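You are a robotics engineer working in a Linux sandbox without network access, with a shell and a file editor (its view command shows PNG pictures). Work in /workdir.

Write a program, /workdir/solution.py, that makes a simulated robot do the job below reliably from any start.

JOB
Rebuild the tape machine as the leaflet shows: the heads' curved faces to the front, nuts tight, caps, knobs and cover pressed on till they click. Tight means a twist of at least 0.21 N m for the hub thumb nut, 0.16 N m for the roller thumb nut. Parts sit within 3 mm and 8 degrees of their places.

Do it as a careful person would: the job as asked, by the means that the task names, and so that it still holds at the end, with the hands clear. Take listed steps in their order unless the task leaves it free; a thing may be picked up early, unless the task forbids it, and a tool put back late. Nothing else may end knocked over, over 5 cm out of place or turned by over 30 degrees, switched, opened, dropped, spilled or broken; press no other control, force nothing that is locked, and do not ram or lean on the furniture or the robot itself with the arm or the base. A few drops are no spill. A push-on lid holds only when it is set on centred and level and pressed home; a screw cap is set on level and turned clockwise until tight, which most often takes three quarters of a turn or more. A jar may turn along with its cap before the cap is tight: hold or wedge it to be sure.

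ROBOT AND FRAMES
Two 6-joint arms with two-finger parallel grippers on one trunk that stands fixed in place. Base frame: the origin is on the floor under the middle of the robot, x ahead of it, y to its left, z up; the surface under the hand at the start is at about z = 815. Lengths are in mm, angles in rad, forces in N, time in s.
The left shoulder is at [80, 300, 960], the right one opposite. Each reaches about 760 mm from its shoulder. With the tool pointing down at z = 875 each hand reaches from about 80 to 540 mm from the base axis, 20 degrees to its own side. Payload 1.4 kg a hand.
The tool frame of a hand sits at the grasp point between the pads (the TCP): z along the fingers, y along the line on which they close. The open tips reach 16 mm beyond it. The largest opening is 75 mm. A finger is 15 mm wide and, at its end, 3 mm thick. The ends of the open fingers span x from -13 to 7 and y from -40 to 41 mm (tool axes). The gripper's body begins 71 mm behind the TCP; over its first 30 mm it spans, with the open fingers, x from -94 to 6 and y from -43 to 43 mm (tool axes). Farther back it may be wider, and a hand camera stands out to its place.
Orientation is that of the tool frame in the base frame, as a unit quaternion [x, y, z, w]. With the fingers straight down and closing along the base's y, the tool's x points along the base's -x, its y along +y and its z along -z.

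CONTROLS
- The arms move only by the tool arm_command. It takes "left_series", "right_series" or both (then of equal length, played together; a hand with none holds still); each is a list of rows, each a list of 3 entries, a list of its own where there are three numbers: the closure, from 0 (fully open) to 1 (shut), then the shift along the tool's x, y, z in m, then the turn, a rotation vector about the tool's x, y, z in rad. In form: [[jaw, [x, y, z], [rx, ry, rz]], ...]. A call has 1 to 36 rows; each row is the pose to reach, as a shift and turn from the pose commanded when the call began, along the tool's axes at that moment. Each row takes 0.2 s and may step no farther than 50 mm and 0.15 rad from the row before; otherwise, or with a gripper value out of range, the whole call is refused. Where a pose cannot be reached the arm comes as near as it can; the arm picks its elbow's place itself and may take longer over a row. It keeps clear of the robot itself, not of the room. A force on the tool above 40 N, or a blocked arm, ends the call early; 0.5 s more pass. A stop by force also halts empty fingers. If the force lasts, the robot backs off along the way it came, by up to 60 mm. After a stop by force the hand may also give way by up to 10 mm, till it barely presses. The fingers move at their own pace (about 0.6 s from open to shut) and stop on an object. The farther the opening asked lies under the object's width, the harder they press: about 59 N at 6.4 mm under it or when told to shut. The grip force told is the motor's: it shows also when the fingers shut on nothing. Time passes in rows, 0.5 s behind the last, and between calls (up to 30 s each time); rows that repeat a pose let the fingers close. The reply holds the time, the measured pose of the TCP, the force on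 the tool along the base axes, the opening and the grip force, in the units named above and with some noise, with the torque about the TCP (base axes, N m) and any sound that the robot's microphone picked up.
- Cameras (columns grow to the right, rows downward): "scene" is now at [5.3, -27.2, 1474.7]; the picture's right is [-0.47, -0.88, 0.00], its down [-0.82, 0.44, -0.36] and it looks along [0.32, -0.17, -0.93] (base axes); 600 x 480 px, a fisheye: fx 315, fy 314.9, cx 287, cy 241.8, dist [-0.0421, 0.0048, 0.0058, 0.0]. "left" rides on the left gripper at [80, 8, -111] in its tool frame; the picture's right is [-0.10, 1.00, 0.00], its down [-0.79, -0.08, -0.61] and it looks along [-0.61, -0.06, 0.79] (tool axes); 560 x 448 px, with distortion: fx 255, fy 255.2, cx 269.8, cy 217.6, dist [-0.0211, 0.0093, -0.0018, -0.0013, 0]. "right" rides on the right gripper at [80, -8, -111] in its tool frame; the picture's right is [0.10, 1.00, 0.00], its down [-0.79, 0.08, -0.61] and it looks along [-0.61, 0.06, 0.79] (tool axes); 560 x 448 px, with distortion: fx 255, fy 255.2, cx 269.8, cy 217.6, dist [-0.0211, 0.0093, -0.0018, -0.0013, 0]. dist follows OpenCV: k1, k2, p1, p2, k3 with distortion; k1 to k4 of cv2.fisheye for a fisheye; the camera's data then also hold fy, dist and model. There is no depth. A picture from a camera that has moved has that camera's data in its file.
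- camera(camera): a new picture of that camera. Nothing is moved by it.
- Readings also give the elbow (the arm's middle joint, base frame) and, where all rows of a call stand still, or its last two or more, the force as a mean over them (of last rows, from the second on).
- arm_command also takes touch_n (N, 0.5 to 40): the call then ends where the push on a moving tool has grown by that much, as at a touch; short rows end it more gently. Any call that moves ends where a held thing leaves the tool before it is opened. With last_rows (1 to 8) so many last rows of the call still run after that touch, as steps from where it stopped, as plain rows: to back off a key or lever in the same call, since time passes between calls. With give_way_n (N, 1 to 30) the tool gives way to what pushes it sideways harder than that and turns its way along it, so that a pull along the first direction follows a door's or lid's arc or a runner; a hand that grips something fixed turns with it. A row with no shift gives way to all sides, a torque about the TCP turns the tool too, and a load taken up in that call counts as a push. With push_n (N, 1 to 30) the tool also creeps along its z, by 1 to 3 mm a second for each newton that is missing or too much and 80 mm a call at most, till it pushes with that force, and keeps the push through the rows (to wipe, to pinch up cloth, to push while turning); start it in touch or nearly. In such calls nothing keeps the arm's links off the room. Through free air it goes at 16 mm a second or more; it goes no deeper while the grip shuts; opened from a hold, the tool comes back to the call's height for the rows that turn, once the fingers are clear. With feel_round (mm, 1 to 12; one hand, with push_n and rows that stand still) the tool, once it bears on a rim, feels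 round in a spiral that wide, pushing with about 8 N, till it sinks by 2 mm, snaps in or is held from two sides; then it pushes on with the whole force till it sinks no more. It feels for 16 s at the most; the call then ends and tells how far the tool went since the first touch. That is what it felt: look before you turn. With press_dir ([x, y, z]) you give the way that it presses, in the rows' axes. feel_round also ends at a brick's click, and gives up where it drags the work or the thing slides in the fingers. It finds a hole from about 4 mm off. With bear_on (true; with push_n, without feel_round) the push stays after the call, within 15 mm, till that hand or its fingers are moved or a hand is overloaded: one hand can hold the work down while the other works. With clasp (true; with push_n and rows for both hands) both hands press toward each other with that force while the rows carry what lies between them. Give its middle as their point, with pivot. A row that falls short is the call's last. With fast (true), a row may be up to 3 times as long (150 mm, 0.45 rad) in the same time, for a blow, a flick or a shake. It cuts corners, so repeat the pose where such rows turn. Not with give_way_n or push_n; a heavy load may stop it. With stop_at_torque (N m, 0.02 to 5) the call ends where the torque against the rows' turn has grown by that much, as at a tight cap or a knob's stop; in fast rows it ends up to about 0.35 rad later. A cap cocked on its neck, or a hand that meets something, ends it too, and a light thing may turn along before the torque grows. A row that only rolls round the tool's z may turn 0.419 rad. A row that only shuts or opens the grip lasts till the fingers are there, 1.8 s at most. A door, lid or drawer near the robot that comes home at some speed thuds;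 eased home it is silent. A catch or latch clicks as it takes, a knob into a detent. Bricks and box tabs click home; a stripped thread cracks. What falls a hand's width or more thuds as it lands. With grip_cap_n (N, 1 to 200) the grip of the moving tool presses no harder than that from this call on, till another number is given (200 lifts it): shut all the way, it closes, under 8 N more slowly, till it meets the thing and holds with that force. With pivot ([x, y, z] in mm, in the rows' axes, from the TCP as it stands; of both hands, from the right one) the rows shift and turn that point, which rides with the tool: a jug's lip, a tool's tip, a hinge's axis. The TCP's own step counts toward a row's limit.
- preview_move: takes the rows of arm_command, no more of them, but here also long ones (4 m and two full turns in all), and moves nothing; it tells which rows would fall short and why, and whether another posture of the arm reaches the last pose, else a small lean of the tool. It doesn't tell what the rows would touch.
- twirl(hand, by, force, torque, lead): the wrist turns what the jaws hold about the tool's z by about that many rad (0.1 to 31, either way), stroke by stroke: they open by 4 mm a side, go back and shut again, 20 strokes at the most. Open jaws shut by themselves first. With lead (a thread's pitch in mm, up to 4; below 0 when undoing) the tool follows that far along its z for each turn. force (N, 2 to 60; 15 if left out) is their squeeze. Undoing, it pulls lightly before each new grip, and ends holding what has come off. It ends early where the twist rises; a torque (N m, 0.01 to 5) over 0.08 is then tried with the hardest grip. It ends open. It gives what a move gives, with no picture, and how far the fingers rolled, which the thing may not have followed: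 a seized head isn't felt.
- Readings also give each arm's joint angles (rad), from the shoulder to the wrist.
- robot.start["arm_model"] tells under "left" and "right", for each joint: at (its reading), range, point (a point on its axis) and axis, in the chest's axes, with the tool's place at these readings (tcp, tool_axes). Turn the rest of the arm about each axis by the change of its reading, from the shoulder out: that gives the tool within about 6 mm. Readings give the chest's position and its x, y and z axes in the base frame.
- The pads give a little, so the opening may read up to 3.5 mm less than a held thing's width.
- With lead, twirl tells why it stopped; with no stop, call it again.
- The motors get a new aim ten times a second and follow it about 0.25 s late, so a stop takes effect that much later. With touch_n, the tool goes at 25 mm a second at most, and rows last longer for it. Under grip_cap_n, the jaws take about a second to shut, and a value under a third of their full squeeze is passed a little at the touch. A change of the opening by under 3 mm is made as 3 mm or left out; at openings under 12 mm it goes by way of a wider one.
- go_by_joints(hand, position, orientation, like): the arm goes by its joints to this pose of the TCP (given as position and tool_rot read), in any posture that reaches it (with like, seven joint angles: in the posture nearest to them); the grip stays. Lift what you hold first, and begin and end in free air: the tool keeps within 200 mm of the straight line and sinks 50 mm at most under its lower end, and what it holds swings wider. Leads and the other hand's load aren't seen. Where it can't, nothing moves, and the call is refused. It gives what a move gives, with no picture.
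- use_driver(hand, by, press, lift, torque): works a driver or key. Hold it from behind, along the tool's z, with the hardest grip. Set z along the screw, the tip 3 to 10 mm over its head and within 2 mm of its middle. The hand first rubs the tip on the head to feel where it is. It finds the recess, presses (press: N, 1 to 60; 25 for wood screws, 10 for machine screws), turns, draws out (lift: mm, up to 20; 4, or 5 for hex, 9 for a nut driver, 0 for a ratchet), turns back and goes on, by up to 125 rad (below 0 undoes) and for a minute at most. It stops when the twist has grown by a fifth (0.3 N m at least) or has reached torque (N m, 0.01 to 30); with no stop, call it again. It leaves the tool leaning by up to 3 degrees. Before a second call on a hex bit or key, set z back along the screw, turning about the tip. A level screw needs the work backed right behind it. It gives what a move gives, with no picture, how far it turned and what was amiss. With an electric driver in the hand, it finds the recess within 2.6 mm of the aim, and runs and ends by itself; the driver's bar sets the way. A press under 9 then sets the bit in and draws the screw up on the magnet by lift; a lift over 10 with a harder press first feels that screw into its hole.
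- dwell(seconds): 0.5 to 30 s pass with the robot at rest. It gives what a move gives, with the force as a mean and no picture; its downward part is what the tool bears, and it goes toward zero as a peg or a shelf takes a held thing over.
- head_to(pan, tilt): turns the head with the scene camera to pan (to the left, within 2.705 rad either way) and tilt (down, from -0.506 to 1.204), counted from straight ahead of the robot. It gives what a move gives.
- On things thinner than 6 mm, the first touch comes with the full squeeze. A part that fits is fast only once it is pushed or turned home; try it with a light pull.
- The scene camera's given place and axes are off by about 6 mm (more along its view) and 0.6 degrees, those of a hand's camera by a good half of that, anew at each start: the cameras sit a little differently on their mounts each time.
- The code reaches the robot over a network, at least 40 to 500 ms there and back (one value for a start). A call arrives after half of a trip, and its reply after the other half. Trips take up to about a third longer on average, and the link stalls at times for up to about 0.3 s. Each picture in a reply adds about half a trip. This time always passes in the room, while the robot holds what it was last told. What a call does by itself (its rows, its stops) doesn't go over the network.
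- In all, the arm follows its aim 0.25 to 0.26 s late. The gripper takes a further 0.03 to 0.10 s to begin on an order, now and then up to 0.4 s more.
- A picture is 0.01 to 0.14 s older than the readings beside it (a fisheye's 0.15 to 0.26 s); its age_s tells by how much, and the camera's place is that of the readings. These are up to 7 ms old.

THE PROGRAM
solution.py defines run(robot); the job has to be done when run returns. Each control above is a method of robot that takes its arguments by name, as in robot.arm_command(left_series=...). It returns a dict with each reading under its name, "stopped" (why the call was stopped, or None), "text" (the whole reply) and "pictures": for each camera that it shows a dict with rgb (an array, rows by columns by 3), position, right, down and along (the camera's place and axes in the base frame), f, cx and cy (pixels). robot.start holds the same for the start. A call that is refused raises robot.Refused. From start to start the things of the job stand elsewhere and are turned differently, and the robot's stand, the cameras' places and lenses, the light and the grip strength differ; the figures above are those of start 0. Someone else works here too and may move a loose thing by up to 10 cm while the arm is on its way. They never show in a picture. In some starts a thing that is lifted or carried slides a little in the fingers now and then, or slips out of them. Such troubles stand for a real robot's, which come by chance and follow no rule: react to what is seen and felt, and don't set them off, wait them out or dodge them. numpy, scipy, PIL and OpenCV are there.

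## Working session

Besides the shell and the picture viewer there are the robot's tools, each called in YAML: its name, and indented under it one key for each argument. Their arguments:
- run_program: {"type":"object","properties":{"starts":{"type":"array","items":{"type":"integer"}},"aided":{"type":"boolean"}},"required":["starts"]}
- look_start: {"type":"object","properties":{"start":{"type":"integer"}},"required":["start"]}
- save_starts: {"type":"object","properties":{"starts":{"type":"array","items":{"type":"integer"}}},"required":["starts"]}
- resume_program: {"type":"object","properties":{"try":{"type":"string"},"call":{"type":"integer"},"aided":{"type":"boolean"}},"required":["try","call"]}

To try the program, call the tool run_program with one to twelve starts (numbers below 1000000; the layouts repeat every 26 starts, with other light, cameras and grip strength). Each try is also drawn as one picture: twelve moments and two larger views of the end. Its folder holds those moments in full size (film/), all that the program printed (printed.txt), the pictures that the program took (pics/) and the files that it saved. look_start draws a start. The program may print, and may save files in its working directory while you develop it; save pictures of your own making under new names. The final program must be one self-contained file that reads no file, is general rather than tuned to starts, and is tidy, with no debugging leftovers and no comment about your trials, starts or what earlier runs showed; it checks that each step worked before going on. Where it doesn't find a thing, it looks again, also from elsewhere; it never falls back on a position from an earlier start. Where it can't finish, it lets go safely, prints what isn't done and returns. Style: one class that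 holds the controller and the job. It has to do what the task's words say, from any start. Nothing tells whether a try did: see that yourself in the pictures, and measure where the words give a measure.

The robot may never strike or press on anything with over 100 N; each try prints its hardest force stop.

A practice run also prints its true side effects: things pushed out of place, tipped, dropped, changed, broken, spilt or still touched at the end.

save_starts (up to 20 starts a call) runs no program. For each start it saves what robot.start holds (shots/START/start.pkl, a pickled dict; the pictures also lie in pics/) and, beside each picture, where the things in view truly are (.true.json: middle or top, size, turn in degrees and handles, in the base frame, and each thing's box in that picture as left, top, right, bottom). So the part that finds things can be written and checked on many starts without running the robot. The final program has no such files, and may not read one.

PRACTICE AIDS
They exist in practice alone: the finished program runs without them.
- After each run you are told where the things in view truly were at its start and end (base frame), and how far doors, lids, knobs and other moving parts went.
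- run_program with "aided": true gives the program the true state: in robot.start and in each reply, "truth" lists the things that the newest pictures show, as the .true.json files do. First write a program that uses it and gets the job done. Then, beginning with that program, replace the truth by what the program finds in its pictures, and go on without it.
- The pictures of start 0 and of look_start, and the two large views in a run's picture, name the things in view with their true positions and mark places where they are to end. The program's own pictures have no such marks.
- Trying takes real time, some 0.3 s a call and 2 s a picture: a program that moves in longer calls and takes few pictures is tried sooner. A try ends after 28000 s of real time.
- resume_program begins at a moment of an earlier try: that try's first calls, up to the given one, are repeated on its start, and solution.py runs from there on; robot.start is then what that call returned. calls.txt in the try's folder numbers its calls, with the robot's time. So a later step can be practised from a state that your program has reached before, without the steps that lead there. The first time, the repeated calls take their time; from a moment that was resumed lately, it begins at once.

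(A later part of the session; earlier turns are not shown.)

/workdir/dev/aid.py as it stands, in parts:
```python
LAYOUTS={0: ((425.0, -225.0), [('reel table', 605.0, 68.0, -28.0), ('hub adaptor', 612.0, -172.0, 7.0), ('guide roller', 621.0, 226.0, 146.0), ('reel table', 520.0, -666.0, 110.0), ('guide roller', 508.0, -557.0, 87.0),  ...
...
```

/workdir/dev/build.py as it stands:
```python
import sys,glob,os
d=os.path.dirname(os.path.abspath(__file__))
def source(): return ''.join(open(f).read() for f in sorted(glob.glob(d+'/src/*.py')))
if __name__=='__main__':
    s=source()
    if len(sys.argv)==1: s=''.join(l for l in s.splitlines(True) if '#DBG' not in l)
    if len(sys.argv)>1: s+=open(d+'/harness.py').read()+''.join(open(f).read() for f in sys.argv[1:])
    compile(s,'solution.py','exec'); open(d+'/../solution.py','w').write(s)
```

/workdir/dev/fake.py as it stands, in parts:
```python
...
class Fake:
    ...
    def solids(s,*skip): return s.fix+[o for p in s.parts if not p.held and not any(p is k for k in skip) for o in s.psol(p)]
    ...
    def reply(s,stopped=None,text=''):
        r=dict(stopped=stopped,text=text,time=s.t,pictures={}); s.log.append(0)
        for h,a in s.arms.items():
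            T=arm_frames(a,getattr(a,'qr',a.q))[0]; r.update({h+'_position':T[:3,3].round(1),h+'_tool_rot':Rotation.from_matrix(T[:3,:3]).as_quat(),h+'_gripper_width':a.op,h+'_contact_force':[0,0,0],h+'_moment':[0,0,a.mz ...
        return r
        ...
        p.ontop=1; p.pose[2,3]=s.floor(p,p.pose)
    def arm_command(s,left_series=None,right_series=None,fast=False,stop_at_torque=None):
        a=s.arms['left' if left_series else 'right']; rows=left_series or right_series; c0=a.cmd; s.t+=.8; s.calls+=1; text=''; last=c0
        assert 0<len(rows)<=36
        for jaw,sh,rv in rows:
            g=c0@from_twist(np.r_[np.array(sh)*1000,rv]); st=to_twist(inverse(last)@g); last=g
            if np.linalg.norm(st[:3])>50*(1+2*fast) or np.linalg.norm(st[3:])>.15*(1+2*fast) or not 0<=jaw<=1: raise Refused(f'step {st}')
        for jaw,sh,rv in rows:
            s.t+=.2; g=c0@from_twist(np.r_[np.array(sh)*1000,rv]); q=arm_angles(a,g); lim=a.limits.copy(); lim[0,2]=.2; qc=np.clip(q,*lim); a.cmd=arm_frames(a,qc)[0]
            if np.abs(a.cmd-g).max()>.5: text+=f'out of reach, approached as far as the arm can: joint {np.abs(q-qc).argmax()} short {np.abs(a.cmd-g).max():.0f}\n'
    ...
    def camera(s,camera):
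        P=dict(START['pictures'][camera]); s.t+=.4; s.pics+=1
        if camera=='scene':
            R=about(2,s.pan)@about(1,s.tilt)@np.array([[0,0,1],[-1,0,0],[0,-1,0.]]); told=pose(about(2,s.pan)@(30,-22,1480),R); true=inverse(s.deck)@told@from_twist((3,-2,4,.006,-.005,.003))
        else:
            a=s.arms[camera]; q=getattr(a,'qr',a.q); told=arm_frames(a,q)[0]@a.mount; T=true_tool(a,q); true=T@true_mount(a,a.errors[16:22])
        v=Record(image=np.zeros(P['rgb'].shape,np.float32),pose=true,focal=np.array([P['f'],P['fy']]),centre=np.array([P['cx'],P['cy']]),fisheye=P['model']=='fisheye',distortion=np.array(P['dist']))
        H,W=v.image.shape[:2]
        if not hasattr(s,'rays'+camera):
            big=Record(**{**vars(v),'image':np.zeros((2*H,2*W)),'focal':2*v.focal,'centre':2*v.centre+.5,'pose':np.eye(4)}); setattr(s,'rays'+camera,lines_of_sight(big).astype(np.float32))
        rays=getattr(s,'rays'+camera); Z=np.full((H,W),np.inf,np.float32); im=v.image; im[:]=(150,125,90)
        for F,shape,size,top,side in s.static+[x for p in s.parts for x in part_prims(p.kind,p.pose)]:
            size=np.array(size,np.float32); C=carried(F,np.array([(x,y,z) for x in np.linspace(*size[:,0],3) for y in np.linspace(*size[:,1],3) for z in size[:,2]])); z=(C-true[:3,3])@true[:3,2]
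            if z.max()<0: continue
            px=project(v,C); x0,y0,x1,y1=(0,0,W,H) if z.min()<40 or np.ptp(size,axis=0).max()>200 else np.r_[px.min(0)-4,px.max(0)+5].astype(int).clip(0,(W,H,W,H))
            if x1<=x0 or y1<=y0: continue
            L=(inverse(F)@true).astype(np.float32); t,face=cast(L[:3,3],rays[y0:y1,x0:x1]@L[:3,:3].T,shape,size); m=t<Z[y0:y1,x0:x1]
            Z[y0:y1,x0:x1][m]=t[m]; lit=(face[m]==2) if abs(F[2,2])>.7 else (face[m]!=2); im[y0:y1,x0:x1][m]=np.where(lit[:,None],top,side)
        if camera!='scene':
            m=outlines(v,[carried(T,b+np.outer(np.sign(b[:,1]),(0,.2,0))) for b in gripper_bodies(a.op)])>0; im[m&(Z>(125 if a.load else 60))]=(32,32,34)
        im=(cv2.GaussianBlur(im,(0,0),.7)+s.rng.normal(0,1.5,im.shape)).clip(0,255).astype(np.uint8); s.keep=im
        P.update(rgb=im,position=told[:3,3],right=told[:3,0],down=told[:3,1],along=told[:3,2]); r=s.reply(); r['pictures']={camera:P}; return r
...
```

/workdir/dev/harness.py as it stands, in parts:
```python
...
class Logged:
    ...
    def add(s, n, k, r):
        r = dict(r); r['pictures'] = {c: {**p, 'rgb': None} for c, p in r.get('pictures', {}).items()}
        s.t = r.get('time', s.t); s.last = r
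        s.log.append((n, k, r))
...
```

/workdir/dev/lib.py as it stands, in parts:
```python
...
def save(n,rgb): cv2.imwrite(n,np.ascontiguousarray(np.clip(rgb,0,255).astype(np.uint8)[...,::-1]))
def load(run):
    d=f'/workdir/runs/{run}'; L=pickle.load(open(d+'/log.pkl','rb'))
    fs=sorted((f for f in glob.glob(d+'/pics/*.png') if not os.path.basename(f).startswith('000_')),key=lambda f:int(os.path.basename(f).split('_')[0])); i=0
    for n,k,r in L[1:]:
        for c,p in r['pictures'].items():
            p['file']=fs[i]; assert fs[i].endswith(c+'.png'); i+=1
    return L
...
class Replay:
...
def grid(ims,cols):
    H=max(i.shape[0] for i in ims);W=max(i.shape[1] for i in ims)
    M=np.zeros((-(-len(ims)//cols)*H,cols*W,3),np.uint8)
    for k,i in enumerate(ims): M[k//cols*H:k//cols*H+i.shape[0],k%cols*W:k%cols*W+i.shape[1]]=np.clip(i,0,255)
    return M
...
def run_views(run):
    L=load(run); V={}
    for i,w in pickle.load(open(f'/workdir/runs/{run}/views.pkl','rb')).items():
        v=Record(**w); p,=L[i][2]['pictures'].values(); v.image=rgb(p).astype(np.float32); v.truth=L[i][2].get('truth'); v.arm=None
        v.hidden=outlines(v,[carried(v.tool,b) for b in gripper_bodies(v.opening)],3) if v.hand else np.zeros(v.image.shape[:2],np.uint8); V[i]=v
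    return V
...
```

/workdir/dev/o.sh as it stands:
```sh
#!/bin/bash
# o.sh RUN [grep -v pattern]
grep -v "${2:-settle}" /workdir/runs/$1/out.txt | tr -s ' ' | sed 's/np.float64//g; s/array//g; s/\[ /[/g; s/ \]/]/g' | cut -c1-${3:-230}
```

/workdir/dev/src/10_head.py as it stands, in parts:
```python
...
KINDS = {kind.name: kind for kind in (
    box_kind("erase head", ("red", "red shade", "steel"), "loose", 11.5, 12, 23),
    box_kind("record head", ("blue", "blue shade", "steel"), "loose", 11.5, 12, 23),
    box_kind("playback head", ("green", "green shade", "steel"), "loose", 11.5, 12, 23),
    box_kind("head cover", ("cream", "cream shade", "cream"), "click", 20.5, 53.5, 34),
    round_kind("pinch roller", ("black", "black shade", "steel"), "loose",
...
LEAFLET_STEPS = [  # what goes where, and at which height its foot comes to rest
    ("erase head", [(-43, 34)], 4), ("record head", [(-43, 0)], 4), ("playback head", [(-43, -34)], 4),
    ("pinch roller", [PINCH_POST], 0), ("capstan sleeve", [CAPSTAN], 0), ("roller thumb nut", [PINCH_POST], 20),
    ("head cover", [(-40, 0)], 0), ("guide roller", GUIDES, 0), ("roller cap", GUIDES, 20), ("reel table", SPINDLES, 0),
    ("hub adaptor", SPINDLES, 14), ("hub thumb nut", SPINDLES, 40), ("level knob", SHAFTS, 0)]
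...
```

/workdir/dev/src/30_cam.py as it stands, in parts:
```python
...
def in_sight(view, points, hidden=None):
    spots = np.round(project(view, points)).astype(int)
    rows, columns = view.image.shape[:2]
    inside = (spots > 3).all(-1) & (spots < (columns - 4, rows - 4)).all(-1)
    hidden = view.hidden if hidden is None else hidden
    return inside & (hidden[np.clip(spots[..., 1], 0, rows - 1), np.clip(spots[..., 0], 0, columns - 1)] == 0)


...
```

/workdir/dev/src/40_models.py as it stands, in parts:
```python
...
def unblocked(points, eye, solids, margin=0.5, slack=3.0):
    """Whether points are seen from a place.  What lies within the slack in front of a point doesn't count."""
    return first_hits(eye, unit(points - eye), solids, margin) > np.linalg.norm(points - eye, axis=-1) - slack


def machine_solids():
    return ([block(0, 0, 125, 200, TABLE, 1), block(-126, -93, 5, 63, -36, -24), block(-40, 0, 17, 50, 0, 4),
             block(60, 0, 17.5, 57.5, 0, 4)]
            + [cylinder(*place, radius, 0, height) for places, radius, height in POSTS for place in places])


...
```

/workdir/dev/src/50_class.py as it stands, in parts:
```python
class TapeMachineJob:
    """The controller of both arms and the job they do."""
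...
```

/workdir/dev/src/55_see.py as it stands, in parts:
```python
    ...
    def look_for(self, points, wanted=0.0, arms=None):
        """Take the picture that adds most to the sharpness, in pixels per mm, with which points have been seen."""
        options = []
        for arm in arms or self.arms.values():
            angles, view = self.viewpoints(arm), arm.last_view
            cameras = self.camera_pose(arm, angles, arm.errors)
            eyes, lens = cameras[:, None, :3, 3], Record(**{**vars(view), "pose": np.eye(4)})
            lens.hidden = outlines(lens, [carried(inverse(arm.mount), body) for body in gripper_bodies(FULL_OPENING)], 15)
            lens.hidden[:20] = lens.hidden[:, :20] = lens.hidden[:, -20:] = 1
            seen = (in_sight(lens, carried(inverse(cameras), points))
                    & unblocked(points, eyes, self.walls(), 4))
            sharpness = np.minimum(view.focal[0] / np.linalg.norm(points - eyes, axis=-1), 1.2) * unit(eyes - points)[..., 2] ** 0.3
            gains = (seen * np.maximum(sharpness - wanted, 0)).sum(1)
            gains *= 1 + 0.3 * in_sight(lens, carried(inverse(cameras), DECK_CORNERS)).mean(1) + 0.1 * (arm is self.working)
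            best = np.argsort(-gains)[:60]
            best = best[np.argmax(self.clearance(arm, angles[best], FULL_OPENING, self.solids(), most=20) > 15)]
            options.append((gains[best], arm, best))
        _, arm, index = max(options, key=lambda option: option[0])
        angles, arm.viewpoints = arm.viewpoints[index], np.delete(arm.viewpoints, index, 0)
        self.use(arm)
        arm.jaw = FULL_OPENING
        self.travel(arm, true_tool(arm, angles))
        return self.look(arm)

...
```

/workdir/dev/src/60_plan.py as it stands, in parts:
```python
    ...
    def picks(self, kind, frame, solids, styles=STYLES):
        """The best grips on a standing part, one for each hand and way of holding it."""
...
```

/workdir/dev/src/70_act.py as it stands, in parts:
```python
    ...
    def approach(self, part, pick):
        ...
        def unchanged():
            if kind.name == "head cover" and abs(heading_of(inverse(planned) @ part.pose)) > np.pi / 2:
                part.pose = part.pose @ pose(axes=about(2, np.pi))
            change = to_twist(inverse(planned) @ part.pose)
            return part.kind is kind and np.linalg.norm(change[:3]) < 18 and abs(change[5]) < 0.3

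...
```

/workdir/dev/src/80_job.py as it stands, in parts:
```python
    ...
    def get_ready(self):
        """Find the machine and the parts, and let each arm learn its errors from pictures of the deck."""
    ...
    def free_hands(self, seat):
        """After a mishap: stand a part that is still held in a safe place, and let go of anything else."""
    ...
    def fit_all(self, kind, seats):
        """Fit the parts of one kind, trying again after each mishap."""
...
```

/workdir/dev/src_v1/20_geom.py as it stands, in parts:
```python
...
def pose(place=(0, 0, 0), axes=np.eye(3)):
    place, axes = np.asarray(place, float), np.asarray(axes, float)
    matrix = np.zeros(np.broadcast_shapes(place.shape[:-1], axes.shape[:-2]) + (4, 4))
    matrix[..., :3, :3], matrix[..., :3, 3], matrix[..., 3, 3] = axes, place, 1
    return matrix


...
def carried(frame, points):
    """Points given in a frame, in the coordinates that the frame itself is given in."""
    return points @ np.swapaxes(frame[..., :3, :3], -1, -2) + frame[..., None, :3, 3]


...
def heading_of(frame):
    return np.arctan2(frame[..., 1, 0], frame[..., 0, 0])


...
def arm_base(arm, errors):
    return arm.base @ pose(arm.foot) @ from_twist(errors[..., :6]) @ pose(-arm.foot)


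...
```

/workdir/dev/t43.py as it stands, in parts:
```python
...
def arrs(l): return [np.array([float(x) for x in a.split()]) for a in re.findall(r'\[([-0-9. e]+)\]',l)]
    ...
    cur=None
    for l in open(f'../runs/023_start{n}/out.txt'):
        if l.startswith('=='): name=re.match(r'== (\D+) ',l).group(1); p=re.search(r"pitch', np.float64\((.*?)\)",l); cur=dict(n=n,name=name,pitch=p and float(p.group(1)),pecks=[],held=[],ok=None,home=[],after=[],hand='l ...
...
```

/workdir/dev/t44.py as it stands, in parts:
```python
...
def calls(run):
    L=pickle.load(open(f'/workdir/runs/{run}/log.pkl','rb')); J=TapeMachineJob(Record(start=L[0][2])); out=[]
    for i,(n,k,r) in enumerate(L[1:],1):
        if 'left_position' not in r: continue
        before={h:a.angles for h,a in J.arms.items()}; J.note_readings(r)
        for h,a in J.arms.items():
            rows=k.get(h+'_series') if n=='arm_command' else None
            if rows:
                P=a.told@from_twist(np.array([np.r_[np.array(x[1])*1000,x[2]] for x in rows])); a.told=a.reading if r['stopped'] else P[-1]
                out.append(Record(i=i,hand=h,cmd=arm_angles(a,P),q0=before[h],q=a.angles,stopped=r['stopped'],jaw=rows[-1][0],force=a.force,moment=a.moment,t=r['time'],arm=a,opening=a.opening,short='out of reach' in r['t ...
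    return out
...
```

View /workdir/dev/m.png

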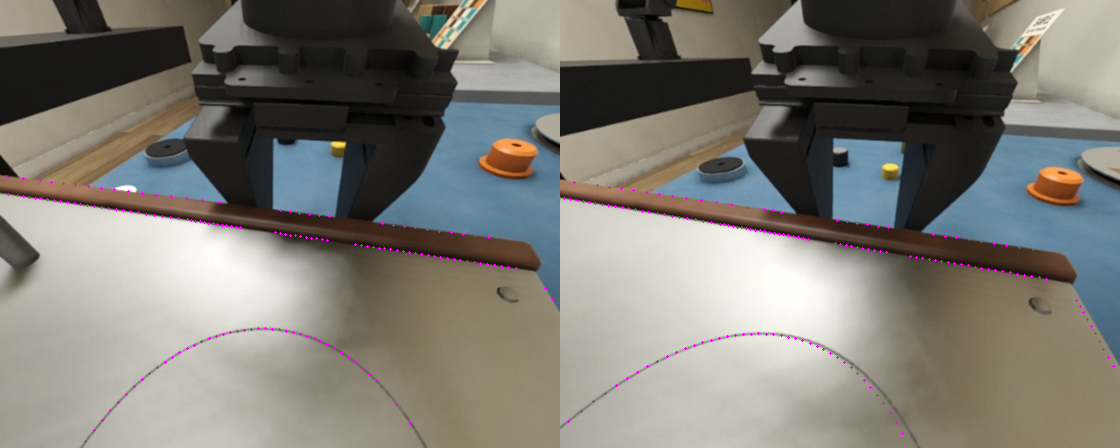

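```bash
cd /workdir/dev; cp -r src src_023; mkdir -p st; cat > t45.py <<'EOF'
import sys,build,glob
build.source=lambda:''.join(open(f).read() for f in sorted(glob.glob('/workdir/dev/src_023/*.py')))
import lib; from lib import *
import copy
for n in sys.argv[1:]:
    R=Replay(f'023_start{n}'); lib.print=lambda *a:None; seen=set()
    def _rec(m):
        def f(J,*a,**k): v=m(J,*a,**k); v.call=R.i; return v
        return f
    if n==sys.argv[1]: TapeMachineJob.look=_rec(TapeMachineJob.look); TapeMachineJob.check=lambda J,p:''
    J=TapeMachineJob(R)
    def dump(tag):
        d={k:v for k,v in vars(J).items() if k!='robot'}; d['arms']={h:Record(**{**vars(a),'last_view':Record(**{k:v for k,v in vars(a.last_view).items() if k in('image','hidden','focal','centre','fisheye','distortion','pose')})}) for h,a in J.arms.items()}; d['working']=None
        pickle.dump(d,open(f'st/023_{n}_{tag}.pkl','wb'))
    def say(*a):
        if 'TROUBLE' in a[0] and ('no hand' in str(a[2])) and str(a[2]) not in seen: seen.add(str(a[2])); dump(str(a[2]).split('the ')[-1].replace(' ','_'))
        if 'search' in a[0] and a[2]==29: dump('search_'+a[1].replace(' ','_'))
    lib.say=say
    try:
        J.get_ready(); dump('ready'); bad=[]
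        for name,places,height in LEAFLET_STEPS:
            if any(places==b or name=='head cover' and abs(b[0][0]+43)<1 for b in bad): continue
            seats=[pose((*p,height)) for p in places]
            try: J.fit_all(KINDS[name],seats)
            except Trouble as e:
                bad.append(places)
                with suppress(Exception): J.free_hands(seats[0])
    except EOFError as e: print(n,'end',R.i,len(R.L),e,flush=True)
EOF
export OMP_NUM_THREADS=1; (python3 t45.py 1 0 8 5 > a.txt 2>&1 &  python3 t45.py 11 12 13 15 > b.txt 2>&1 &) ; sleep 1; for r in 4 11; do ./o.sh 023_start$r 'settle\|turn\|push\|peck' 170 | grep -B6 -A12 "left the tool"; echo; done
```

```text
FAILED roller cap no roller cap was found
== reel table 1038.9 400 [107. -250.] True ('right', (0.6), (1.5), 'pitch', (0.4), '')
 measure 401 False [1.2 1.5 1.2] [1.9 2.2 0.2 0. -0.] 144 150
 measure 404 False [1.3 1.5 1.2] [-0.2 0.3 0. 0. -0.] 129 137
 down [0.88 -0.12 -0.81]
 grip 53.9 56.0 [-0.13 -0.23 -1.11]
 TROUBLE 1054.5 stopped in row 10 (right hand): the held thing left the tool; the commanded pose is now the measured one
== reel table 1056.5 409 [244. 258.] True ('left', (0.8), (8.5), 'pitch', (0.8), '')
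 measure 411 False [1.5 1.9 2.2] [3.5 0.3 -0.5 0. -0.] 99 123
 measure 414 False [1.6 1.9 2.2] [0.5 0.9 0.1 -0. -0.] 97 119
 down [-0.39 1.78 -2.69]
 grip 54.3 56.0 [0.4 1.27 1.51]
 held 417 True [1.2 0.4 0.4] [0.3 -0.3 0. -0.4] 112 120
 IN reel table 4 sight [0.92 -0.31 -0.25] across [0.26 0.97] middle [0.39 -0.13] landed [0.05 1.03 47.54] top -0.59
 home [0.35 -0.02 25.8] [0.7 0. 0.8]
 home [0.28 -0.25 3.33] [0.6 0. 0.]
 home [1.18 -0.44 0.01] [-0.8 0.8 2.7]
 height 426 True -0.5 felt 0.0 [0.1 0.] 56 67 T[1. 0. 0.] 0
 search reel table 0 4142

 held 409 False [-0.1 -0. 0.1] [0.2 0.7 0. 0.1] 136 149
== reel table 957.3 412 [-79. -359.] True ('right', (0.2), (1.1), 'pitch', (0.2), '')
 measure 413 False [1.9 1.4 1.1] [-1.4 0.9 -0.1 -0. 0.] 133 150
 measure 416 False [2.2 1.4 1.2] [-0.4 0.6 -0.1 0. 0.] 129 149
 down [-0.8 0.89 -1.51]
 grip 53.5 56.0 [-0.58 0.48 -0.61]
 TROUBLE 971.7 stopped in row 7 (right hand): the held thing left the tool; the commanded pose is now the measured one
== reel table 973.6 421 [180. 59.] True ('left', (11.5), (11.7), 'pitch', (0.4), 'blind')
 measure 423 True [0.2 0.3 0.2] [2.3 2. -0.2 0. -0.] 105 114
 measure 425 True [0.1 0.1 0.1] [0. 0. 0. 0. 0.] 0 0
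 measure 430 False [1.2 1.6 1.3] [0. 0. 0. 0. 0.] 0 0
 down [-0.97 -0.44 -1.96]
 grip 51.5 56.0 [0.18 0.65 0.65]
 TROUBLE 1007.1 what the fingers met is not as wide as the reel table
 search reel table 0 6960
== reel table 1024.3 445 [-82. -363.] True ('right', (0.2), (1.1), 'pitch', (0.2), '')
 measure 446 False [1.9 1.4 1.1] [-1.4 1. -0.3 -0. -0.] 125 149
 measure 449 False [2.3 1.4 1.2] [-0.4 0.6 0.1 0. 0.] 126 149
 down [-1.92 1.28 -1.41]
```

```bash
cd /workdir/dev; python3 - <<'EOF'
from lib import *
for run in ('023_start4','023_start11','019_start15'):
    L=load(run)
    for i,(n,k,r) in enumerate(L):
        if r.get('stopped') and 'left the tool' in r['stopped']:
            h='right' if 'right_series' in k else 'left'
            print(run,i,'from',L[i-1][2][h+'_position'],'to',r[h+'_position'],r[h+'_gripper_width'],r['text'].partition('heard')[2][:60].replace('\n',' '),len(k[h+'_series']))
            for j in range(i,len(L)):
                if L[j][2]['pictures'] and L[j][2].get('truth'):
                    T=[(t['name'],np.round(t.get('centre',t.get('middle'))).tolist(),t.get('size')) for t in L[j][2]['truth'] if ('reel table' in t['name'] if '023' in run else 'nut' in t['name']) and np.hypot(*(np.array(t['centre'][:2])-r[h+'_position'][:2]))<200]
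                    if T: print('   ',j,T); break
print([t for t in L[j][2]['truth']][0])
EOF
./o.sh 023_start4 'settle\|turn\|push' 170 | grep -B22 "not seen on its post" | cut -c1-110;  ./o.sh 023_start14 'settle\|turn\|push' 170 | grep -B19 "knob is not seen on its post"| cut -c1-110
```

```text
023_start4 406 from [583.3, -179.9, 762.6] to [583.3, -178.4, 908.8] 0.0 : thud stopped in row 10 (right hand): the held thing left t 16
    411 [('reel table', [582.0, -183.0, 747.0], [56.0, 56.0, 14.0])]
023_start11 418 from [346.0, -337.8, 757.3] to [342.9, -337.8, 848.6] 0.0  16
    423 [('reel table', [342.0, -340.0, 747.0], [56.0, 56.0, 14.0])]
019_start15 148 from [425.0, -347.4, 756.1] to [430.6, -280.7, 895.9] 0.0 : thud stopped in row 7 (right hand): the held thing left th 13
{'name': 'reel table', 'centre': [597.0, 113.0, 747.0], 'size': [56.0, 56.0, 14.0], 'yaw': -162.0, 'tilt': 0, 'foot_top_z': [740.0, 754.0]}
 peck [-0.44 -3.37] [1.67 -4.33 8.44] 10.0
 peck [0.75 -0.25] [1.21 -1.86 8.48] 8.4
 peck [0.75 0.] [0.51 0.54 5.19] 8.5
 IN roller cap 3 sight [0.59 -0.14 -0.8] across [0.13 0.99] middle [0.8 -0.18] landed [0.51 0.54 5.19] top -1.
 home [-0.03 0.79 2.45] [1.8 -1.2 3.]
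 height 273 True 1.1 felt 2.4 [0.3 0.1] 38 44 T[1. 0. 2.] 0
 height 278 True -0.1 felt 1.1 [0.2 -0.2] 36 37 T[1. 0. 1.] 0
== roller cap 735.7 279 [-84. -418.] True ('right', (0.2), (0.2), 'pitch', (0.0), '')
 measure 281 False [1.7 1.6 1.2] [-0.3 -0.2 0.3 0. 0.] 44 44
 measure 284 False [1.9 1.7 1.2] [0.6 1.2 0.3 0. 0.] 44 44
 down [-0.56 0.96 -1.95]
 grip 18.5 20.0 [0.79 0.18 0.91]
 held 287 True [-0. 0.3 -0.4] [0. 0. 0. -0.2] 32 44
 peck [-1.3 3.14] [-0.84 1.64 1.32] 10.0
 held 290 True [7.1 0.4 -9.] [0.1 0. -0. -0.5] 31 44
 peck [1.28 -3.15] [2.1 -2.37 4.39] 10.0
 peck [2.25 1.25] [2.72 1.32 1.47] 4.4
 IN roller cap 2 sight [0.47 0.25 -0.85] across [-0.38 0.93] middle [2.24 1.18] landed [2.72 1.32 1.47] top -5
 home [0.5 0.45 5.3] [5.3 2.4 3.2]
 height 295 True -5.4 felt 5.3 [-0.5 -0.2] 9 44 T[-8. -24. -17.] 90
 height 297 True 2.2 felt 5.3 [0.1 0.1] 10 44 T[-8. -24. -17.] 90
 height 300 True 2.1 felt 5.3 [-0.2 0.2] 10 44 T[-8. -24. -17.] 90
 TROUBLE 785.7 the roller cap is not seen on its post
== level knob 1225.0 517 [-40. -209.] True ('right', (4.3), (6.3), 'pitch', (-0.4), '')
 measure 518 True [0.1 0.1 0.3] [-2.5 -0.1 0. -0. 0.] 15 44
 measure 521 True [0.2 0.1 0.2] [1.9 -2.9 -0. 0. -0.] 8 72
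 measure 523 True [0.3 0.1 0.2] [0.1 -2.2 -0. -0. -0.] 4 75
 changed level knob [-40. -209.]
== level knob 1246.2 524 [-50. 443.] True ('left', (0.2), (1.0), 'pitch', (0.0), '')
 measure 527 False [1.3 1.4 1.] [-0.4 -0.1 0.2 -0. 0.] 76 79
 measure 530 False [1.4 1.4 1.] [0.2 0.7 0.2 0. 0.] 65 75
 down [-1.5 -0.18 -3.24]
 grip 22.4 24.0 [-1.04 0.04 0.79]
 held 533 True [0.7 0.1 0.4] [0. -0.1 0. 0.] 66 75
 peck [1.68 2.95] [2.4 2.27 14.16] 15.0
 peck [0.25 -0.25] [0.75 0.17 7.48] 14.2
 IN level knob 2 sight [0.44 -0.33 -0.83] across [0.49 0.87] middle [0.32 -0.23] landed [0.75 0.17 7.48] top -
 home [0.67 0.29 3.07] [2.8 -2.1 8.1]
 height 538 True 4.5 felt 3.1 [-0. 0.1] 76 77 T[1. 0. 3.] 0
 height 550 True 11.3 felt 4.5 [0.3 0.] 21 70 T[-5. 2. 45.] 94
 height 552 True 10.0 felt 4.5 [-0. -0.2] 2 85 T[1. -55. 2.] 0
 height 554 True 5.4 felt 4.5 [-0.1 0.1] 3 85 T[1. -55. 2.] 0
 TROUBLE 1304.1 the level knob is not seen on its post
```

```bash
cd /workdir/dev; ./o.sh 023_start14 'xxx' 170 | grep -B12 "knob is not seen on its post"| cut -c1-110 | head -10; ./o.sh 023_start11 | grep "grip" | tail -8; cat > t46.py <<'EOF'
import re,numpy as np
from t43 import arrs
for n in [0,1,3,4,5,7,8,11,12,13,14,15]:
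    out=[];last=None
    for l in open(f'../runs/023_start{n}/out.txt'):
        if l.startswith('=='): name=re.match(r'== (\D+) ',l).group(1)
        if l.startswith('  push'): last=l; a=arrs(l)
        elif last: out.append(f"{name.split()[-1][:3]}{last.split()[1]}{'!' if last.split()[-1]!='True' else ''}({a[0][0]:.0f},{a[0][1]:.0f},{a[0][2]:.0f})"); last=None
    print(n,' '.join(out))
EOF
python3 t46.py
```

```text
 settle [1.45 -1.52 5.8]
 settle [-1.53 1.41 -1.86]
 settle [-0.27 0.99 -1.42]
 push 15 [1.8 -0.3 3.5] [-0.3 0.2 15.] False False
 push 22 [2.1 -0.7 2.3] [-2.5 0.4 22.3] False False
 push 28 [7.5 -3.7 -2.1] [0.1 0.6 24.6] False False
 push 34 [16.7 -9.8 -23.4] [1.2 -2.3 21.9] False False
 push 39 [16.2 -10.1 -24.3] [-0.1 -0.6 24.5] False False
 push 44 [14.7 -9.3 -26.3] [0. -1.3 28.7] False False
 height 550 True 11.3 felt 4.5 [0.3 0.] 21 70 T[-5. 2. 45.] 94
 grip 51.5 56.0 [0.18 0.65 0.65]
 grip 54.8 56.0 [0.29 0.29 -0.]
 grip 51.5 56.0 [-0.99 -0.43 0.85]
 grip 51.2 56.0 [0.89 0.92 2.04]
 grip 51.5 56.0 [0.89 -0.06 3.2]
 grip 50.5 56.0 [1.6 -0.55 2.85]
 grip 0.0 56.0 [-4.25 -0.08 -6.7]
 grip 22.8 24.0 [1.06 -0.34 1.94]
0 cov15(1,-0,-1) cap28(2,-1,-3) cap15(-1,1,-3) kno22(1,1,-4) kno15(-3,2,-4)
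1 cov15(1,0,-3) cap15(1,-1,-4) cap22(-3,3,-8) kno22(-3,2,-6) kno28(1,1,-6)
3 cov15(-2,-2,-4) cap22(-0,-1,-4) cap22(1,0,-2)
4 cov28(-6,-4,-9) cap15(2,0,-1)
5 cov28(-0,1,-2)
7 cov22(-1,-1,-3) cap15(0,-0,-2) cap15(-0,-2,-2) kno28(0,-2,-6)
8 cov22(-0,-0,-5) cap34(-2,1,-10) cap15(1,-0,-2) kno15(1,-1,-2) kno15(-0,-0,-2) kno15(1,0,-3) kno15(0,-1,-2) kno15(1,-0,-3) kno15(-0,-1,-2) kno15(-0,-1,-2) kno15(0,-1,-2) kno15(1,-1,-2) kno15(0,-2,-2) kno15(1,0,-2)
11 cov28(-3,-2,-5) cap15(2,-1,-0) cap22(-2,-3,3) kno15(2,-0,-3)
12 cov22(0,1,-2) cap22(1,-1,-2) cap22(1,-1,-2)
13 cov28(0,-0,-2) cap28(1,1,-1) cap22(1,2,-3) kno22(1,2,-3) kno22(0,0,-1) kno15(1,-1,-0) kno15(2,-0,-1)
14 cov22(-2,-1,-5) cap22(1,-0,-4) cap44!(-8,-7,-1) cap22(2,-0,-3) kno15(-2,-3,-6) kno44!(15,-9,-26)
15 cov28(-3,-0,-5) cap15(1,-0,-1) cap15(2,0,-1) kno22(-1,-1,-5) kno15(0,-1,-3) kno15(-0,-1,-2) kno15(2,0,-2) kno15(0,1,-5) kno15(1,0,-2)
```

```bash
cd /workdir/dev
./o.sh 023_start8 'settle\|turn\|push\|peck' 170 | grep -A12 "== level knob" | grep height | head -8;  ./o.sh 023_start15 'settle\|turn\|push\|peck' 170 | grep -A22 "== level knob" | grep height | tail -6; sleep 420; cat a.txt b.txt; ls st
```

```text
 height 697 True 3.9 felt 3.4 [-0.2 -0.1] 77 77 T[1. 0. 3.] 0
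 height 703 True 3.4 felt 3.9 [-0.1 0.1] 70 71 T[1. 0. 2.] 0
 height 709 True 4.2 felt 3.4 [-0.3 0.2] 69 70 T[1. 0. 2.] 0
 height 715 True 3.6 felt 4.2 [-0.1 0.1] 69 69 T[1. 0. 2.] 0
 height 571 True 3.9 felt 3.3 [0.3 0.2] 76 78 T[1. 0. 3.] 0
 height 577 True 3.5 felt 3.9 [-0. 0.2] 68 70 T[1. 0. 2.] 0
 height 583 True 3.2 felt 3.5 [-0. 0.1] 68 69 T[1. 0. 2.] 0
 height 588 True 6.2 felt 3.2 [-0.8 0.9] 70 71 T[1. 0. 2.] 0
 height 593 True 3.2 felt 6.2 [0. 0.2] 69 71 T[1. 0. 2.] 0
 height 598 True 1.9 felt 3.2 [0.3 -0.1] 70 71 T[1. 0. 2.] 0
11 end 749 749 
12 end 669 669 
023_0_capstan_sleeve.pkl
023_0_hub_thumb_nut.pkl
023_0_level_knob.pkl
023_0_ready.pkl
023_11_pinch_roller.pkl
023_11_ready.pkl
023_11_reel_table.pkl
023_12_hub_thumb_nut.pkl
023_12_ready.pkl
023_13_ready.pkl
023_1_ready.pkl
023_1_reel_table.pkl
023_8_guide_roller.pkl
023_8_ready.pkl
```

```bash
cd /workdir/dev; cat >> lib.py <<'EOF'
def state(name):
    d=pickle.load(open(f'/workdir/dev/st/{name}.pkl' if '/' not in name else name,'rb')); J=TapeMachineJob.__new__(TapeMachineJob); vars(J).update(d); J.working=J.arms['left']; return J
EOF
python3 - <<'EOF'
from lib import *
for f in sorted(glob.glob('st/023_*')):
    if 'ready' in f or 'search' in f: continue
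    J=state(f); name=os.path.basename(f)[:-4].split('_',2)[2].replace('_',' ')
    print(os.path.basename(f),'deck',J.deck[:2,3].round(),round(float(heading_of(J.deck)),3),[(p.pose[:2,3].round().tolist(),p.moves,round(p.sharpness,2)) for p in J.parts if p.kind.name==name and not p.seated])
    for p in J.parts:
        if p.kind.name==name and not p.seated and p.moves:
            near=[(q.kind.name,q.pose[:2,3].round().tolist(),round(q.sharpness,2)) for q in J.parts if q is not p and np.linalg.norm((q.pose-p.pose)[:3,3])<110]
            a=J.picks(p.kind,p.pose,J.solids(without=p)); b=J.picks(p.kind,p.pose,J.fixtures)
            print('    near',near,'picks',len(a),'alone',len(b),b and round(b[0].cost,1),'foot',[carried(arm_base(x,x.errors),x.foot[None])[0].round().tolist() for x in J.arms.values()])
EOF
```

```text
023_0_capstan_sleeve.pkl deck [ 419. -223.] -0.001 [([-105.0, 483.0], 0, np.float64(0.38)), ([236.0, -628.0], 1, np.float64(0.17))]
    near [('playback head', [223.0, -632.0], np.float64(0.05))] picks 0 alone 0 [] foot [[-361.0, 529.0, 141.0], [-356.0, -73.0, 142.0]]
023_0_hub_thumb_nut.pkl deck [ 419. -223.] -0.001 [([-9.0, 228.0], 0, np.float64(1.18)), ([138.0, 10.0], 0, np.float64(0.62)), ([138.0, 127.0], 0, np.float64(0.65))]
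023_0_level_knob.pkl deck [ 419. -223.] -0.001 [([44.0, 297.0], 0, np.float64(1.83))]
023_11_pinch_roller.pkl deck [423.  18.] 0.007 [([173.0, -56.0], 1, np.float64(0.62))]
    near [] picks 0 alone 0 [] foot [[-367.0, 276.0, 144.0], [-378.0, -328.0, 152.0]]
023_11_reel_table.pkl deck [423.  18.] 0.007 [([197.0, 53.0], 1, np.float64(0.86))]
    near [('level knob', [136.0, -26.0], np.float64(0.3)), ('level knob', [136.0, 22.0], np.float64(0.2))] picks 0 alone 0 [] foot [[-367.0, 276.0, 144.0], [-376.0, -324.0, 149.0]]
023_12_hub_thumb_nut.pkl deck [426. -76.] 0.003 [([102.0, -258.0], 0, np.float64(0.52)), ([138.0, -50.0], 0, np.float64(1.16)), ([139.0, 135.0], 1, np.float64(1.25))]
    near [('pinch roller', [139.0, 38.0], np.float64(1.42)), ('pinch roller', [139.0, 59.0], np.float64(1.08))] picks 0 alone 0 [] foot [[-367.0, 375.0, 147.0], [-351.0, -223.0, 140.0]]
023_1_reel_table.pkl deck [ 463. -286.] -0.008 [([177.0, 92.0], 1, np.float64(0.8))]
    near [] picks 0 alone 2 9.5 foot [[-414.0, 576.0, 148.0], [-392.0, -22.0, 141.0]]
023_8_guide_roller.pkl deck [478.  20.] 0.002 [([-156.0, -73.0], 0, np.float64(0.83))]
```

```bash
cd /workdir/dev; python3 - <<'EOF'
from lib import *
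ims=[]
for run,pt in (('023_start12',(139,50,-65)),('023_start0',(138,50,-65)),('023_start11',(136,0,-65))):
    V=run_views(run); pt=np.array(pt,float)
    c=[(np.linalg.norm(v.pose[:3,3]-pt),i) for i,v in V.items() if in_sight(v,pt[None])[0] and unblocked(pt[None]+(8,0,10),v.pose[:3,3],machine_solids()[:1])[0]]
    for d,i in sorted(c)[:2]:
        ims.append(cv2.resize(V[i].image[::-1,::-1] if V[i].hand else V[i].image,(392,314))); print(run,i,V[i].pose[:3,3],V[i].located)
save('m.png',grid(ims,3))
EOF
```

```text
023_start12 317 [158.7  -92.18 -33.97] False
023_start12 314 [161.43 -90.3   -6.49] False
023_start0 531 [120.63 -28.29 151.56] True
023_start0 31 [129.51  98.33 193.11] True
023_start11 198 [ 90.8  163.6  171.88] True
023_start11 216 [ 86.07 229.4  123.4 ] True
```

View /workdir/dev/m.png

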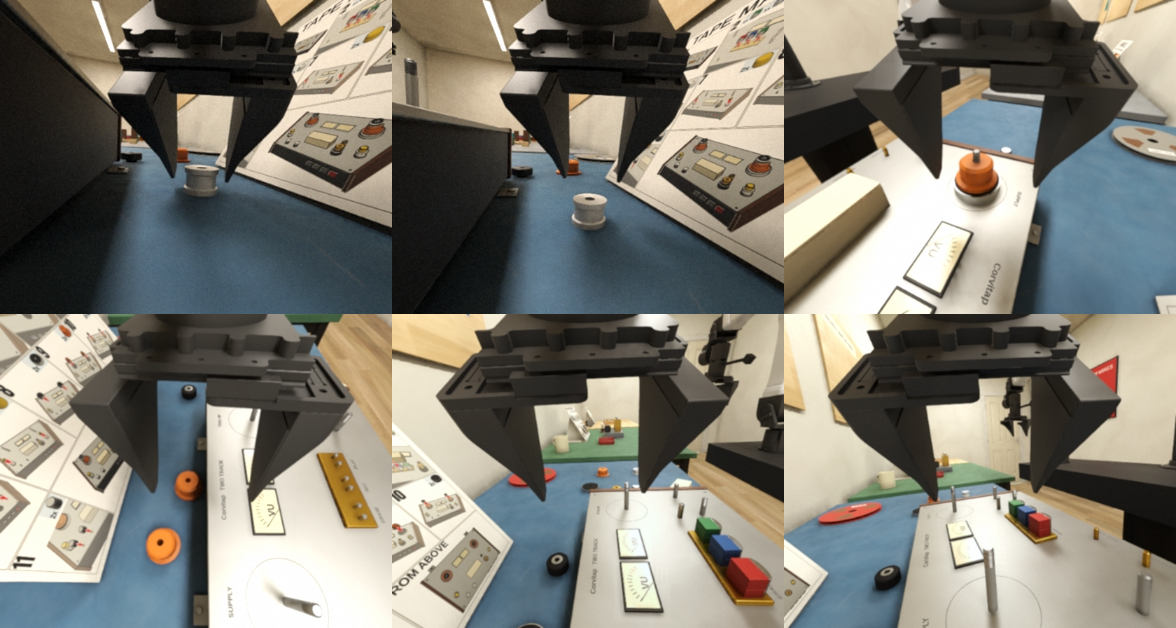

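```bash
cd /workdir/dev; cat a.txt b.txt; ls st | grep search; python3 - <<'EOF'
from lib import *
exec(open('aid.py').read().split('\n')[0])
for n in (5,8):
    d,T=LAYOUTS[n]; print(n,d,[(t[0],int(t[1]-d[0]),int(t[2]-d[1])) for t in T if t[0] in('guide roller','hub thumb nut','pinch roller') or t[0] not in KINDS])
    V=run_views(f'023_start{n}')
    last=None
    for i,v in V.items():
        cur=sorted((k,int(p[0,3]/10)*10,int(p[1,3]/10)*10) for k,p,s in v.parts if k in (('guide roller',) if n==5 else('hub thumb nut','pinch roller')) and p[2,3]<-50)
        if [c[0] for c in cur]!=last: print('  ',i,cur)
        last=[c[0] for c in cur]
EOF
```

```text
8 end 768 768 
11 end 749 749 
12 end 669 669 
023_8_search_hub_thumb_nut.pkl
5 (425.0, 175.0) [('guide roller', 46, 470), ('pinch roller', 21, -477), ('hub thumb nut', 31, 218), ('hub thumb nut', 90, -280), ('leaflet', 354, 122), ('alignment tape spool', 375, 497), ('alignment tape spool', 375, -483)]
   5 []
   16 [('guide roller', 40, 470)]
   280 []
   365 [('guide roller', 140, 0)]
   371 []
8 (475.0, 25.0) [('guide roller', 206, 314), ('guide roller', -156, -76), ('pinch roller', -130, -418), ('hub thumb nut', 13, 313), ('hub thumb nut', -2, -227), ('leaflet', 300, 46), ('alignment tape spool', 375, -483)]
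   5 []
   16 [('hub thumb nut', -130, -410), ('hub thumb nut', 0, -220), ('hub thumb nut', 10, 310)]
   33 [('hub thumb nut', -130, -410), ('hub thumb nut', 10, 310), ('pinch roller', 0, -220)]
   79 [('hub thumb nut', -180, -630), ('hub thumb nut', -130, -410), ('hub thumb nut', 0, -220), ('hub thumb nut', 10, 310)]
   87 [('hub thumb nut', -130, -410), ('hub thumb nut', 0, -220), ('hub thumb nut', 10, 310)]
   121 [('hub thumb nut', -130, -410), ('hub thumb nut', 10, 310), ('pinch roller', 0, -220)]
   130 [('hub thumb nut', 0, -220), ('hub thumb nut', 10, 310)]
   245 [('hub thumb nut', 10, 310), ('pinch roller', 0, -220)]
   304 [('hub thumb nut', 10, 310), ('pinch roller', 0, -390), ('pinch roller', 0, -220)]
   448 [('hub thumb nut', 10, 310), ('pinch roller', 0, -220)]
   546 [('pinch roller', 0, -220)]
```

```bash
cd /workdir/dev; python3 - <<'EOF'
from lib import *
V=run_views('023_start5'); L=load('023_start5')
S={}
for i,(n,k,r) in enumerate(L):
    for t in r.get('truth') or []:
        if t['name']=='guide roller': S.setdefault(tuple(np.round(np.array(t['centre'])-(425,172,815))),[]).append(i)
print({k:v[:8] for k,v in S.items()})
ims=[cv2.resize(V[i].image[::-1,::-1] if V[i].hand else V[i].image,(500,400)) for i in (365,min(j for j in V if j>365 and not V[j].hand))]
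save('m.png',grid(ims,2))
EOF
```

```text
{(np.float64(46.0), np.float64(473.0), np.float64(-65.0)): [0, 1, 2, 3, 4, 5, 6, 7], (np.float64(139.0), np.float64(6.0), np.float64(-65.0)): [32, 33, 34, 38, 39, 40, 41, 42], (np.float64(47.0), np.float64(473.0), np.float64(-65.0)): [278], (np.float64(-47.0), np.float64(154.0), np.float64(53.0)): [279, 280], (np.float64(-41.0), np.float64(157.0), np.float64(40.0)): [281], (np.float64(-43.0), np.float64(153.0), np.float64(40.0)): [282], (np.float64(-45.0), np.float64(153.0), np.float64(40.0)): [283], (np.float64(-45.0), np.float64(155.0), np.float64(32.0)): [284], (np.float64(-45.0), np.float64(155.0), np.float64(10.0)): [285, 286, 287, 288, 289, 290, 291, 292]}
```

View /workdir/dev/m.png

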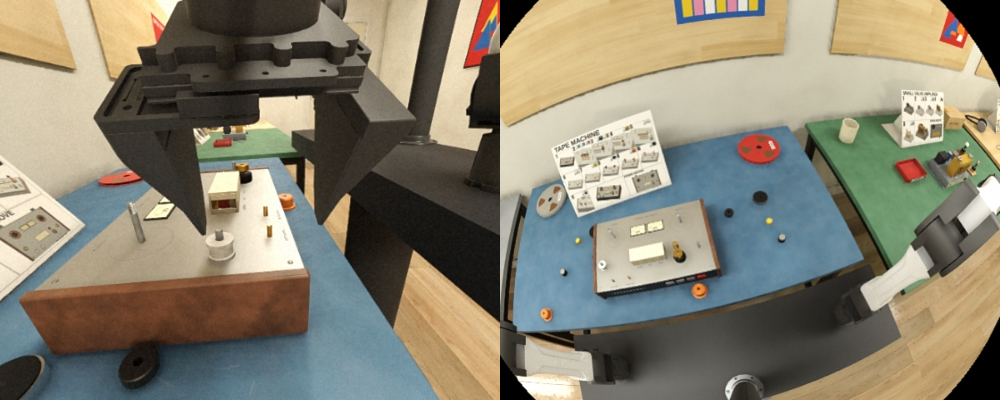

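```bash
cd /workdir/dev; python3 - <<'EOF'
from lib import *
exec(open('aid.py').read().split('\n')[0])
for n in sorted(LAYOUTS):
    d,T=LAYOUTS[n]; miss=[name for name,pl,_ in LEAFLET_STEPS for _ in range(len(pl)-sum(t[0]==name for t in T))]
    near=[(''.join(w[:2] for w in t[0].split()),int(t[1]-d[0]),int(t[2]-d[1]+3)) for t in T if t[0] in KINDS and (t[1]-d[0]>120 and abs(t[2]-d[1])<230 or t[1]-d[0]<-120 and abs(t[2]-d[1])<200 and d[0]<400 )]
    print(n,tuple(map(int,d)),'MISSING',miss,near)
J=state('023_11_ready'); a=J.arms['left']; print(a.links,a.shoulder,a.foot,a.hand_offset,a.limits)
EOF
```

```text
0 (425, -225) MISSING [] [('huad', 187, 56), ('huad', 154, -37)]
1 (475, -275) MISSING [] [('reta', 179, 92), ('huad', 180, -42), ('huthnu', 141, -209)]
2 (325, -125) MISSING [] [('reta', 187, 48), ('reta', 188, -94), ('casl', -156, 142)]
3 (525, 25) MISSING [] []
4 (475, 75) MISSING [] []
5 (425, 175) MISSING ['guide roller'] [('reta', 143, 229)]
6 (375, 25) MISSING [] [('rehe', -153, 173)]
7 (475, -25) MISSING [] [('huad', 197, -190)]
8 (475, 25) MISSING [] []
9 (525, -25) MISSING ['guide roller'] [('guro', 204, -216), ('reta', 166, -43)]
10 (375, 75) MISSING [] [('guro', -145, -11)]
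11 (425, 25) MISSING [] [('reta', 184, 60), ('guro', 190, 214), ('piro', 174, -56)]
12 (425, -75) MISSING [] [('guro', 204, 46), ('guro', 213, -53), ('huthnu', 141, 221)]
13 (425, 125) MISSING [] []
14 (475, 25) MISSING [] [('reta', 175, -181)]
15 (425, 25) MISSING [] [('reta', 172, 91)]
16 (525, -125) MISSING [] []
17 (475, 125) MISSING [] [('reta', 181, 133)]
18 (425, 75) MISSING [] [('reta', 203, 147), ('guro', 165, 219), ('reta', 211, 2)]
19 (475, 225) MISSING [] [('reta', 180, -152), ('reta', 173, 161), ('piro', 152, 64)]
20 (375, -25) MISSING [] [('guro', 182, -178)]
21 (425, -225) MISSING [] [('huthnu', 175, 169), ('huad', 159, -92)]
22 (425, 75) MISSING [] [('piro', 183, -146), ('huthnu', 139, 231)]
23 (525, 75) MISSING [] [('reta', 186, 19)]
[264.01 252.21  74.01] 20.000999975001253 [ 60.  299.9 960. ] [ 44.01   0.01 166.29] [[-3.02 -1.54  0.25 -4.44 -1.54 -2.06]
 [ 2.58  2.06  2.81 -1.37  1.54  2.06]]
```

```bash
cd /workdir/dev; python3 - <<'EOF'
import pickle,numpy as np
np.set_printoptions(precision=2,suppress=True,linewidth=200)
S=pickle.load(open('pecks.pkl','rb')); D=[]; E=[]; F=[]; Z=[]
for s in S:
    P=s['pecks']
    if not s['ok'] or len(P)>8 or len(s['held'])>1: continue
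    h=np.mean([P[-1][1][:2]],0); top=max(p[1][2] for p in P)
    for p in P[1:-1]: D.append((np.linalg.norm(p[1][:2]-h),top-p[1][2]))
    si=s['sight'][:2]/np.linalg.norm(s['sight'][:2]); ac=s['across']; d=h-s['middle']
    E.append((d@si,d@ac,s['top'],np.linalg.norm(s['sight'][:2]),h@si)); Z.append((s['name'],top-P[-1][1][2]))
    F.append(P[0][1][:2]-P[0][0]); F[-1]=(F[-1]@si,F[-1]@ac)
D=np.array(D); E=np.array(E)
for a,b in ((0,.7),(.7,1.1),(1.1,1.5),(1.5,2),(2,3),(3,9)):
    m=(D[:,0]>=a)&(D[:,0]<b); print(a,b,m.sum(),np.histogram(D[m,1],[-1,.4,.8,1.3,1.8,2.5])[0])
print('hole-middle mean',E[:,:3].mean(0),'sd',E[:,:3].std(0),len(E),'first landing - aim',np.mean(F,0),np.std(F,0))
A=np.c_[np.ones(len(E)),E[:,2]]; c=np.linalg.lstsq(A,E[:,4],rcond=None)[0]; print('along = ',c,np.std(E[:,4]-A@c),np.std(E[:,4]))
for k in sorted(set(z[0] for z in Z)): print(k,np.sort([z[1] for z in Z if z[0]==k]).round(1))
EOF
```

```text
0 0.7 5 [2 1 1 1 0]
0.7 1.1 3 [2 0 1 0 0]
1.1 1.5 14 [9 2 2 0 1]
1.5 2 21 [20  0  1  0  0]
2 3 49 [42  5  1  1  0]
3 9 28 [26  2  0  0  0]
hole-middle mean [ 0.12  0.43 -1.32] sd [0.86 0.77 1.05] 125 first landing - aim [ 0.83 -0.9 ] [2.23 1.39]
along =  [ 0.25 -0.49] 0.9451833936712348 1.07571004317872
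capstan sleeve [3.6 6.  6.  7.2 7.3 8.5 8.6]
erase head [5.  6.3 6.4 6.7 6.7 7.  7.3 7.3 7.3 7.6]
guide roller [2.5 3.5 3.6 3.7 4.2 6.1 6.7 6.9 7.  7.  7.2 7.5 7.7 8.4 8.6]
head cover [6.4 7.3]
hub adaptor [ 2.7  2.7  3.3  4.3  5.9  6.1  7.3 11.4]
hub thumb nut [2.5 3.8 4.1 4.2 4.7]
level knob [5.3 5.4 5.7 6.1 6.7 6.7 7.  7.4 7.6 8.  8.6]
pinch roller [2.8 3.7 4.3 5.6 5.8 7.2 7.8 9.2]
playback head [4.6 5.  5.1 6.1 6.2 6.5 6.6 6.7 6.9 7.  7.4]
record head [4.4 4.6 5.  5.7 6.7 7.1 7.1 7.4 7.4 7.5]
reel table [3.2 3.2 3.9 4.5 4.9 4.9 5.1 5.7 7.1 7.2 7.2 7.7 8.4]
roller cap [2.6 2.8 2.9 3.6 4.3 5.2 5.5 5.9 6.  6.2 6.5 6.9 7.1 7.3 7.6]
roller thumb nut [3.4 3.4 3.8 3.8 3.8 3.8 3.9 3.9 4.1 4.2]
```

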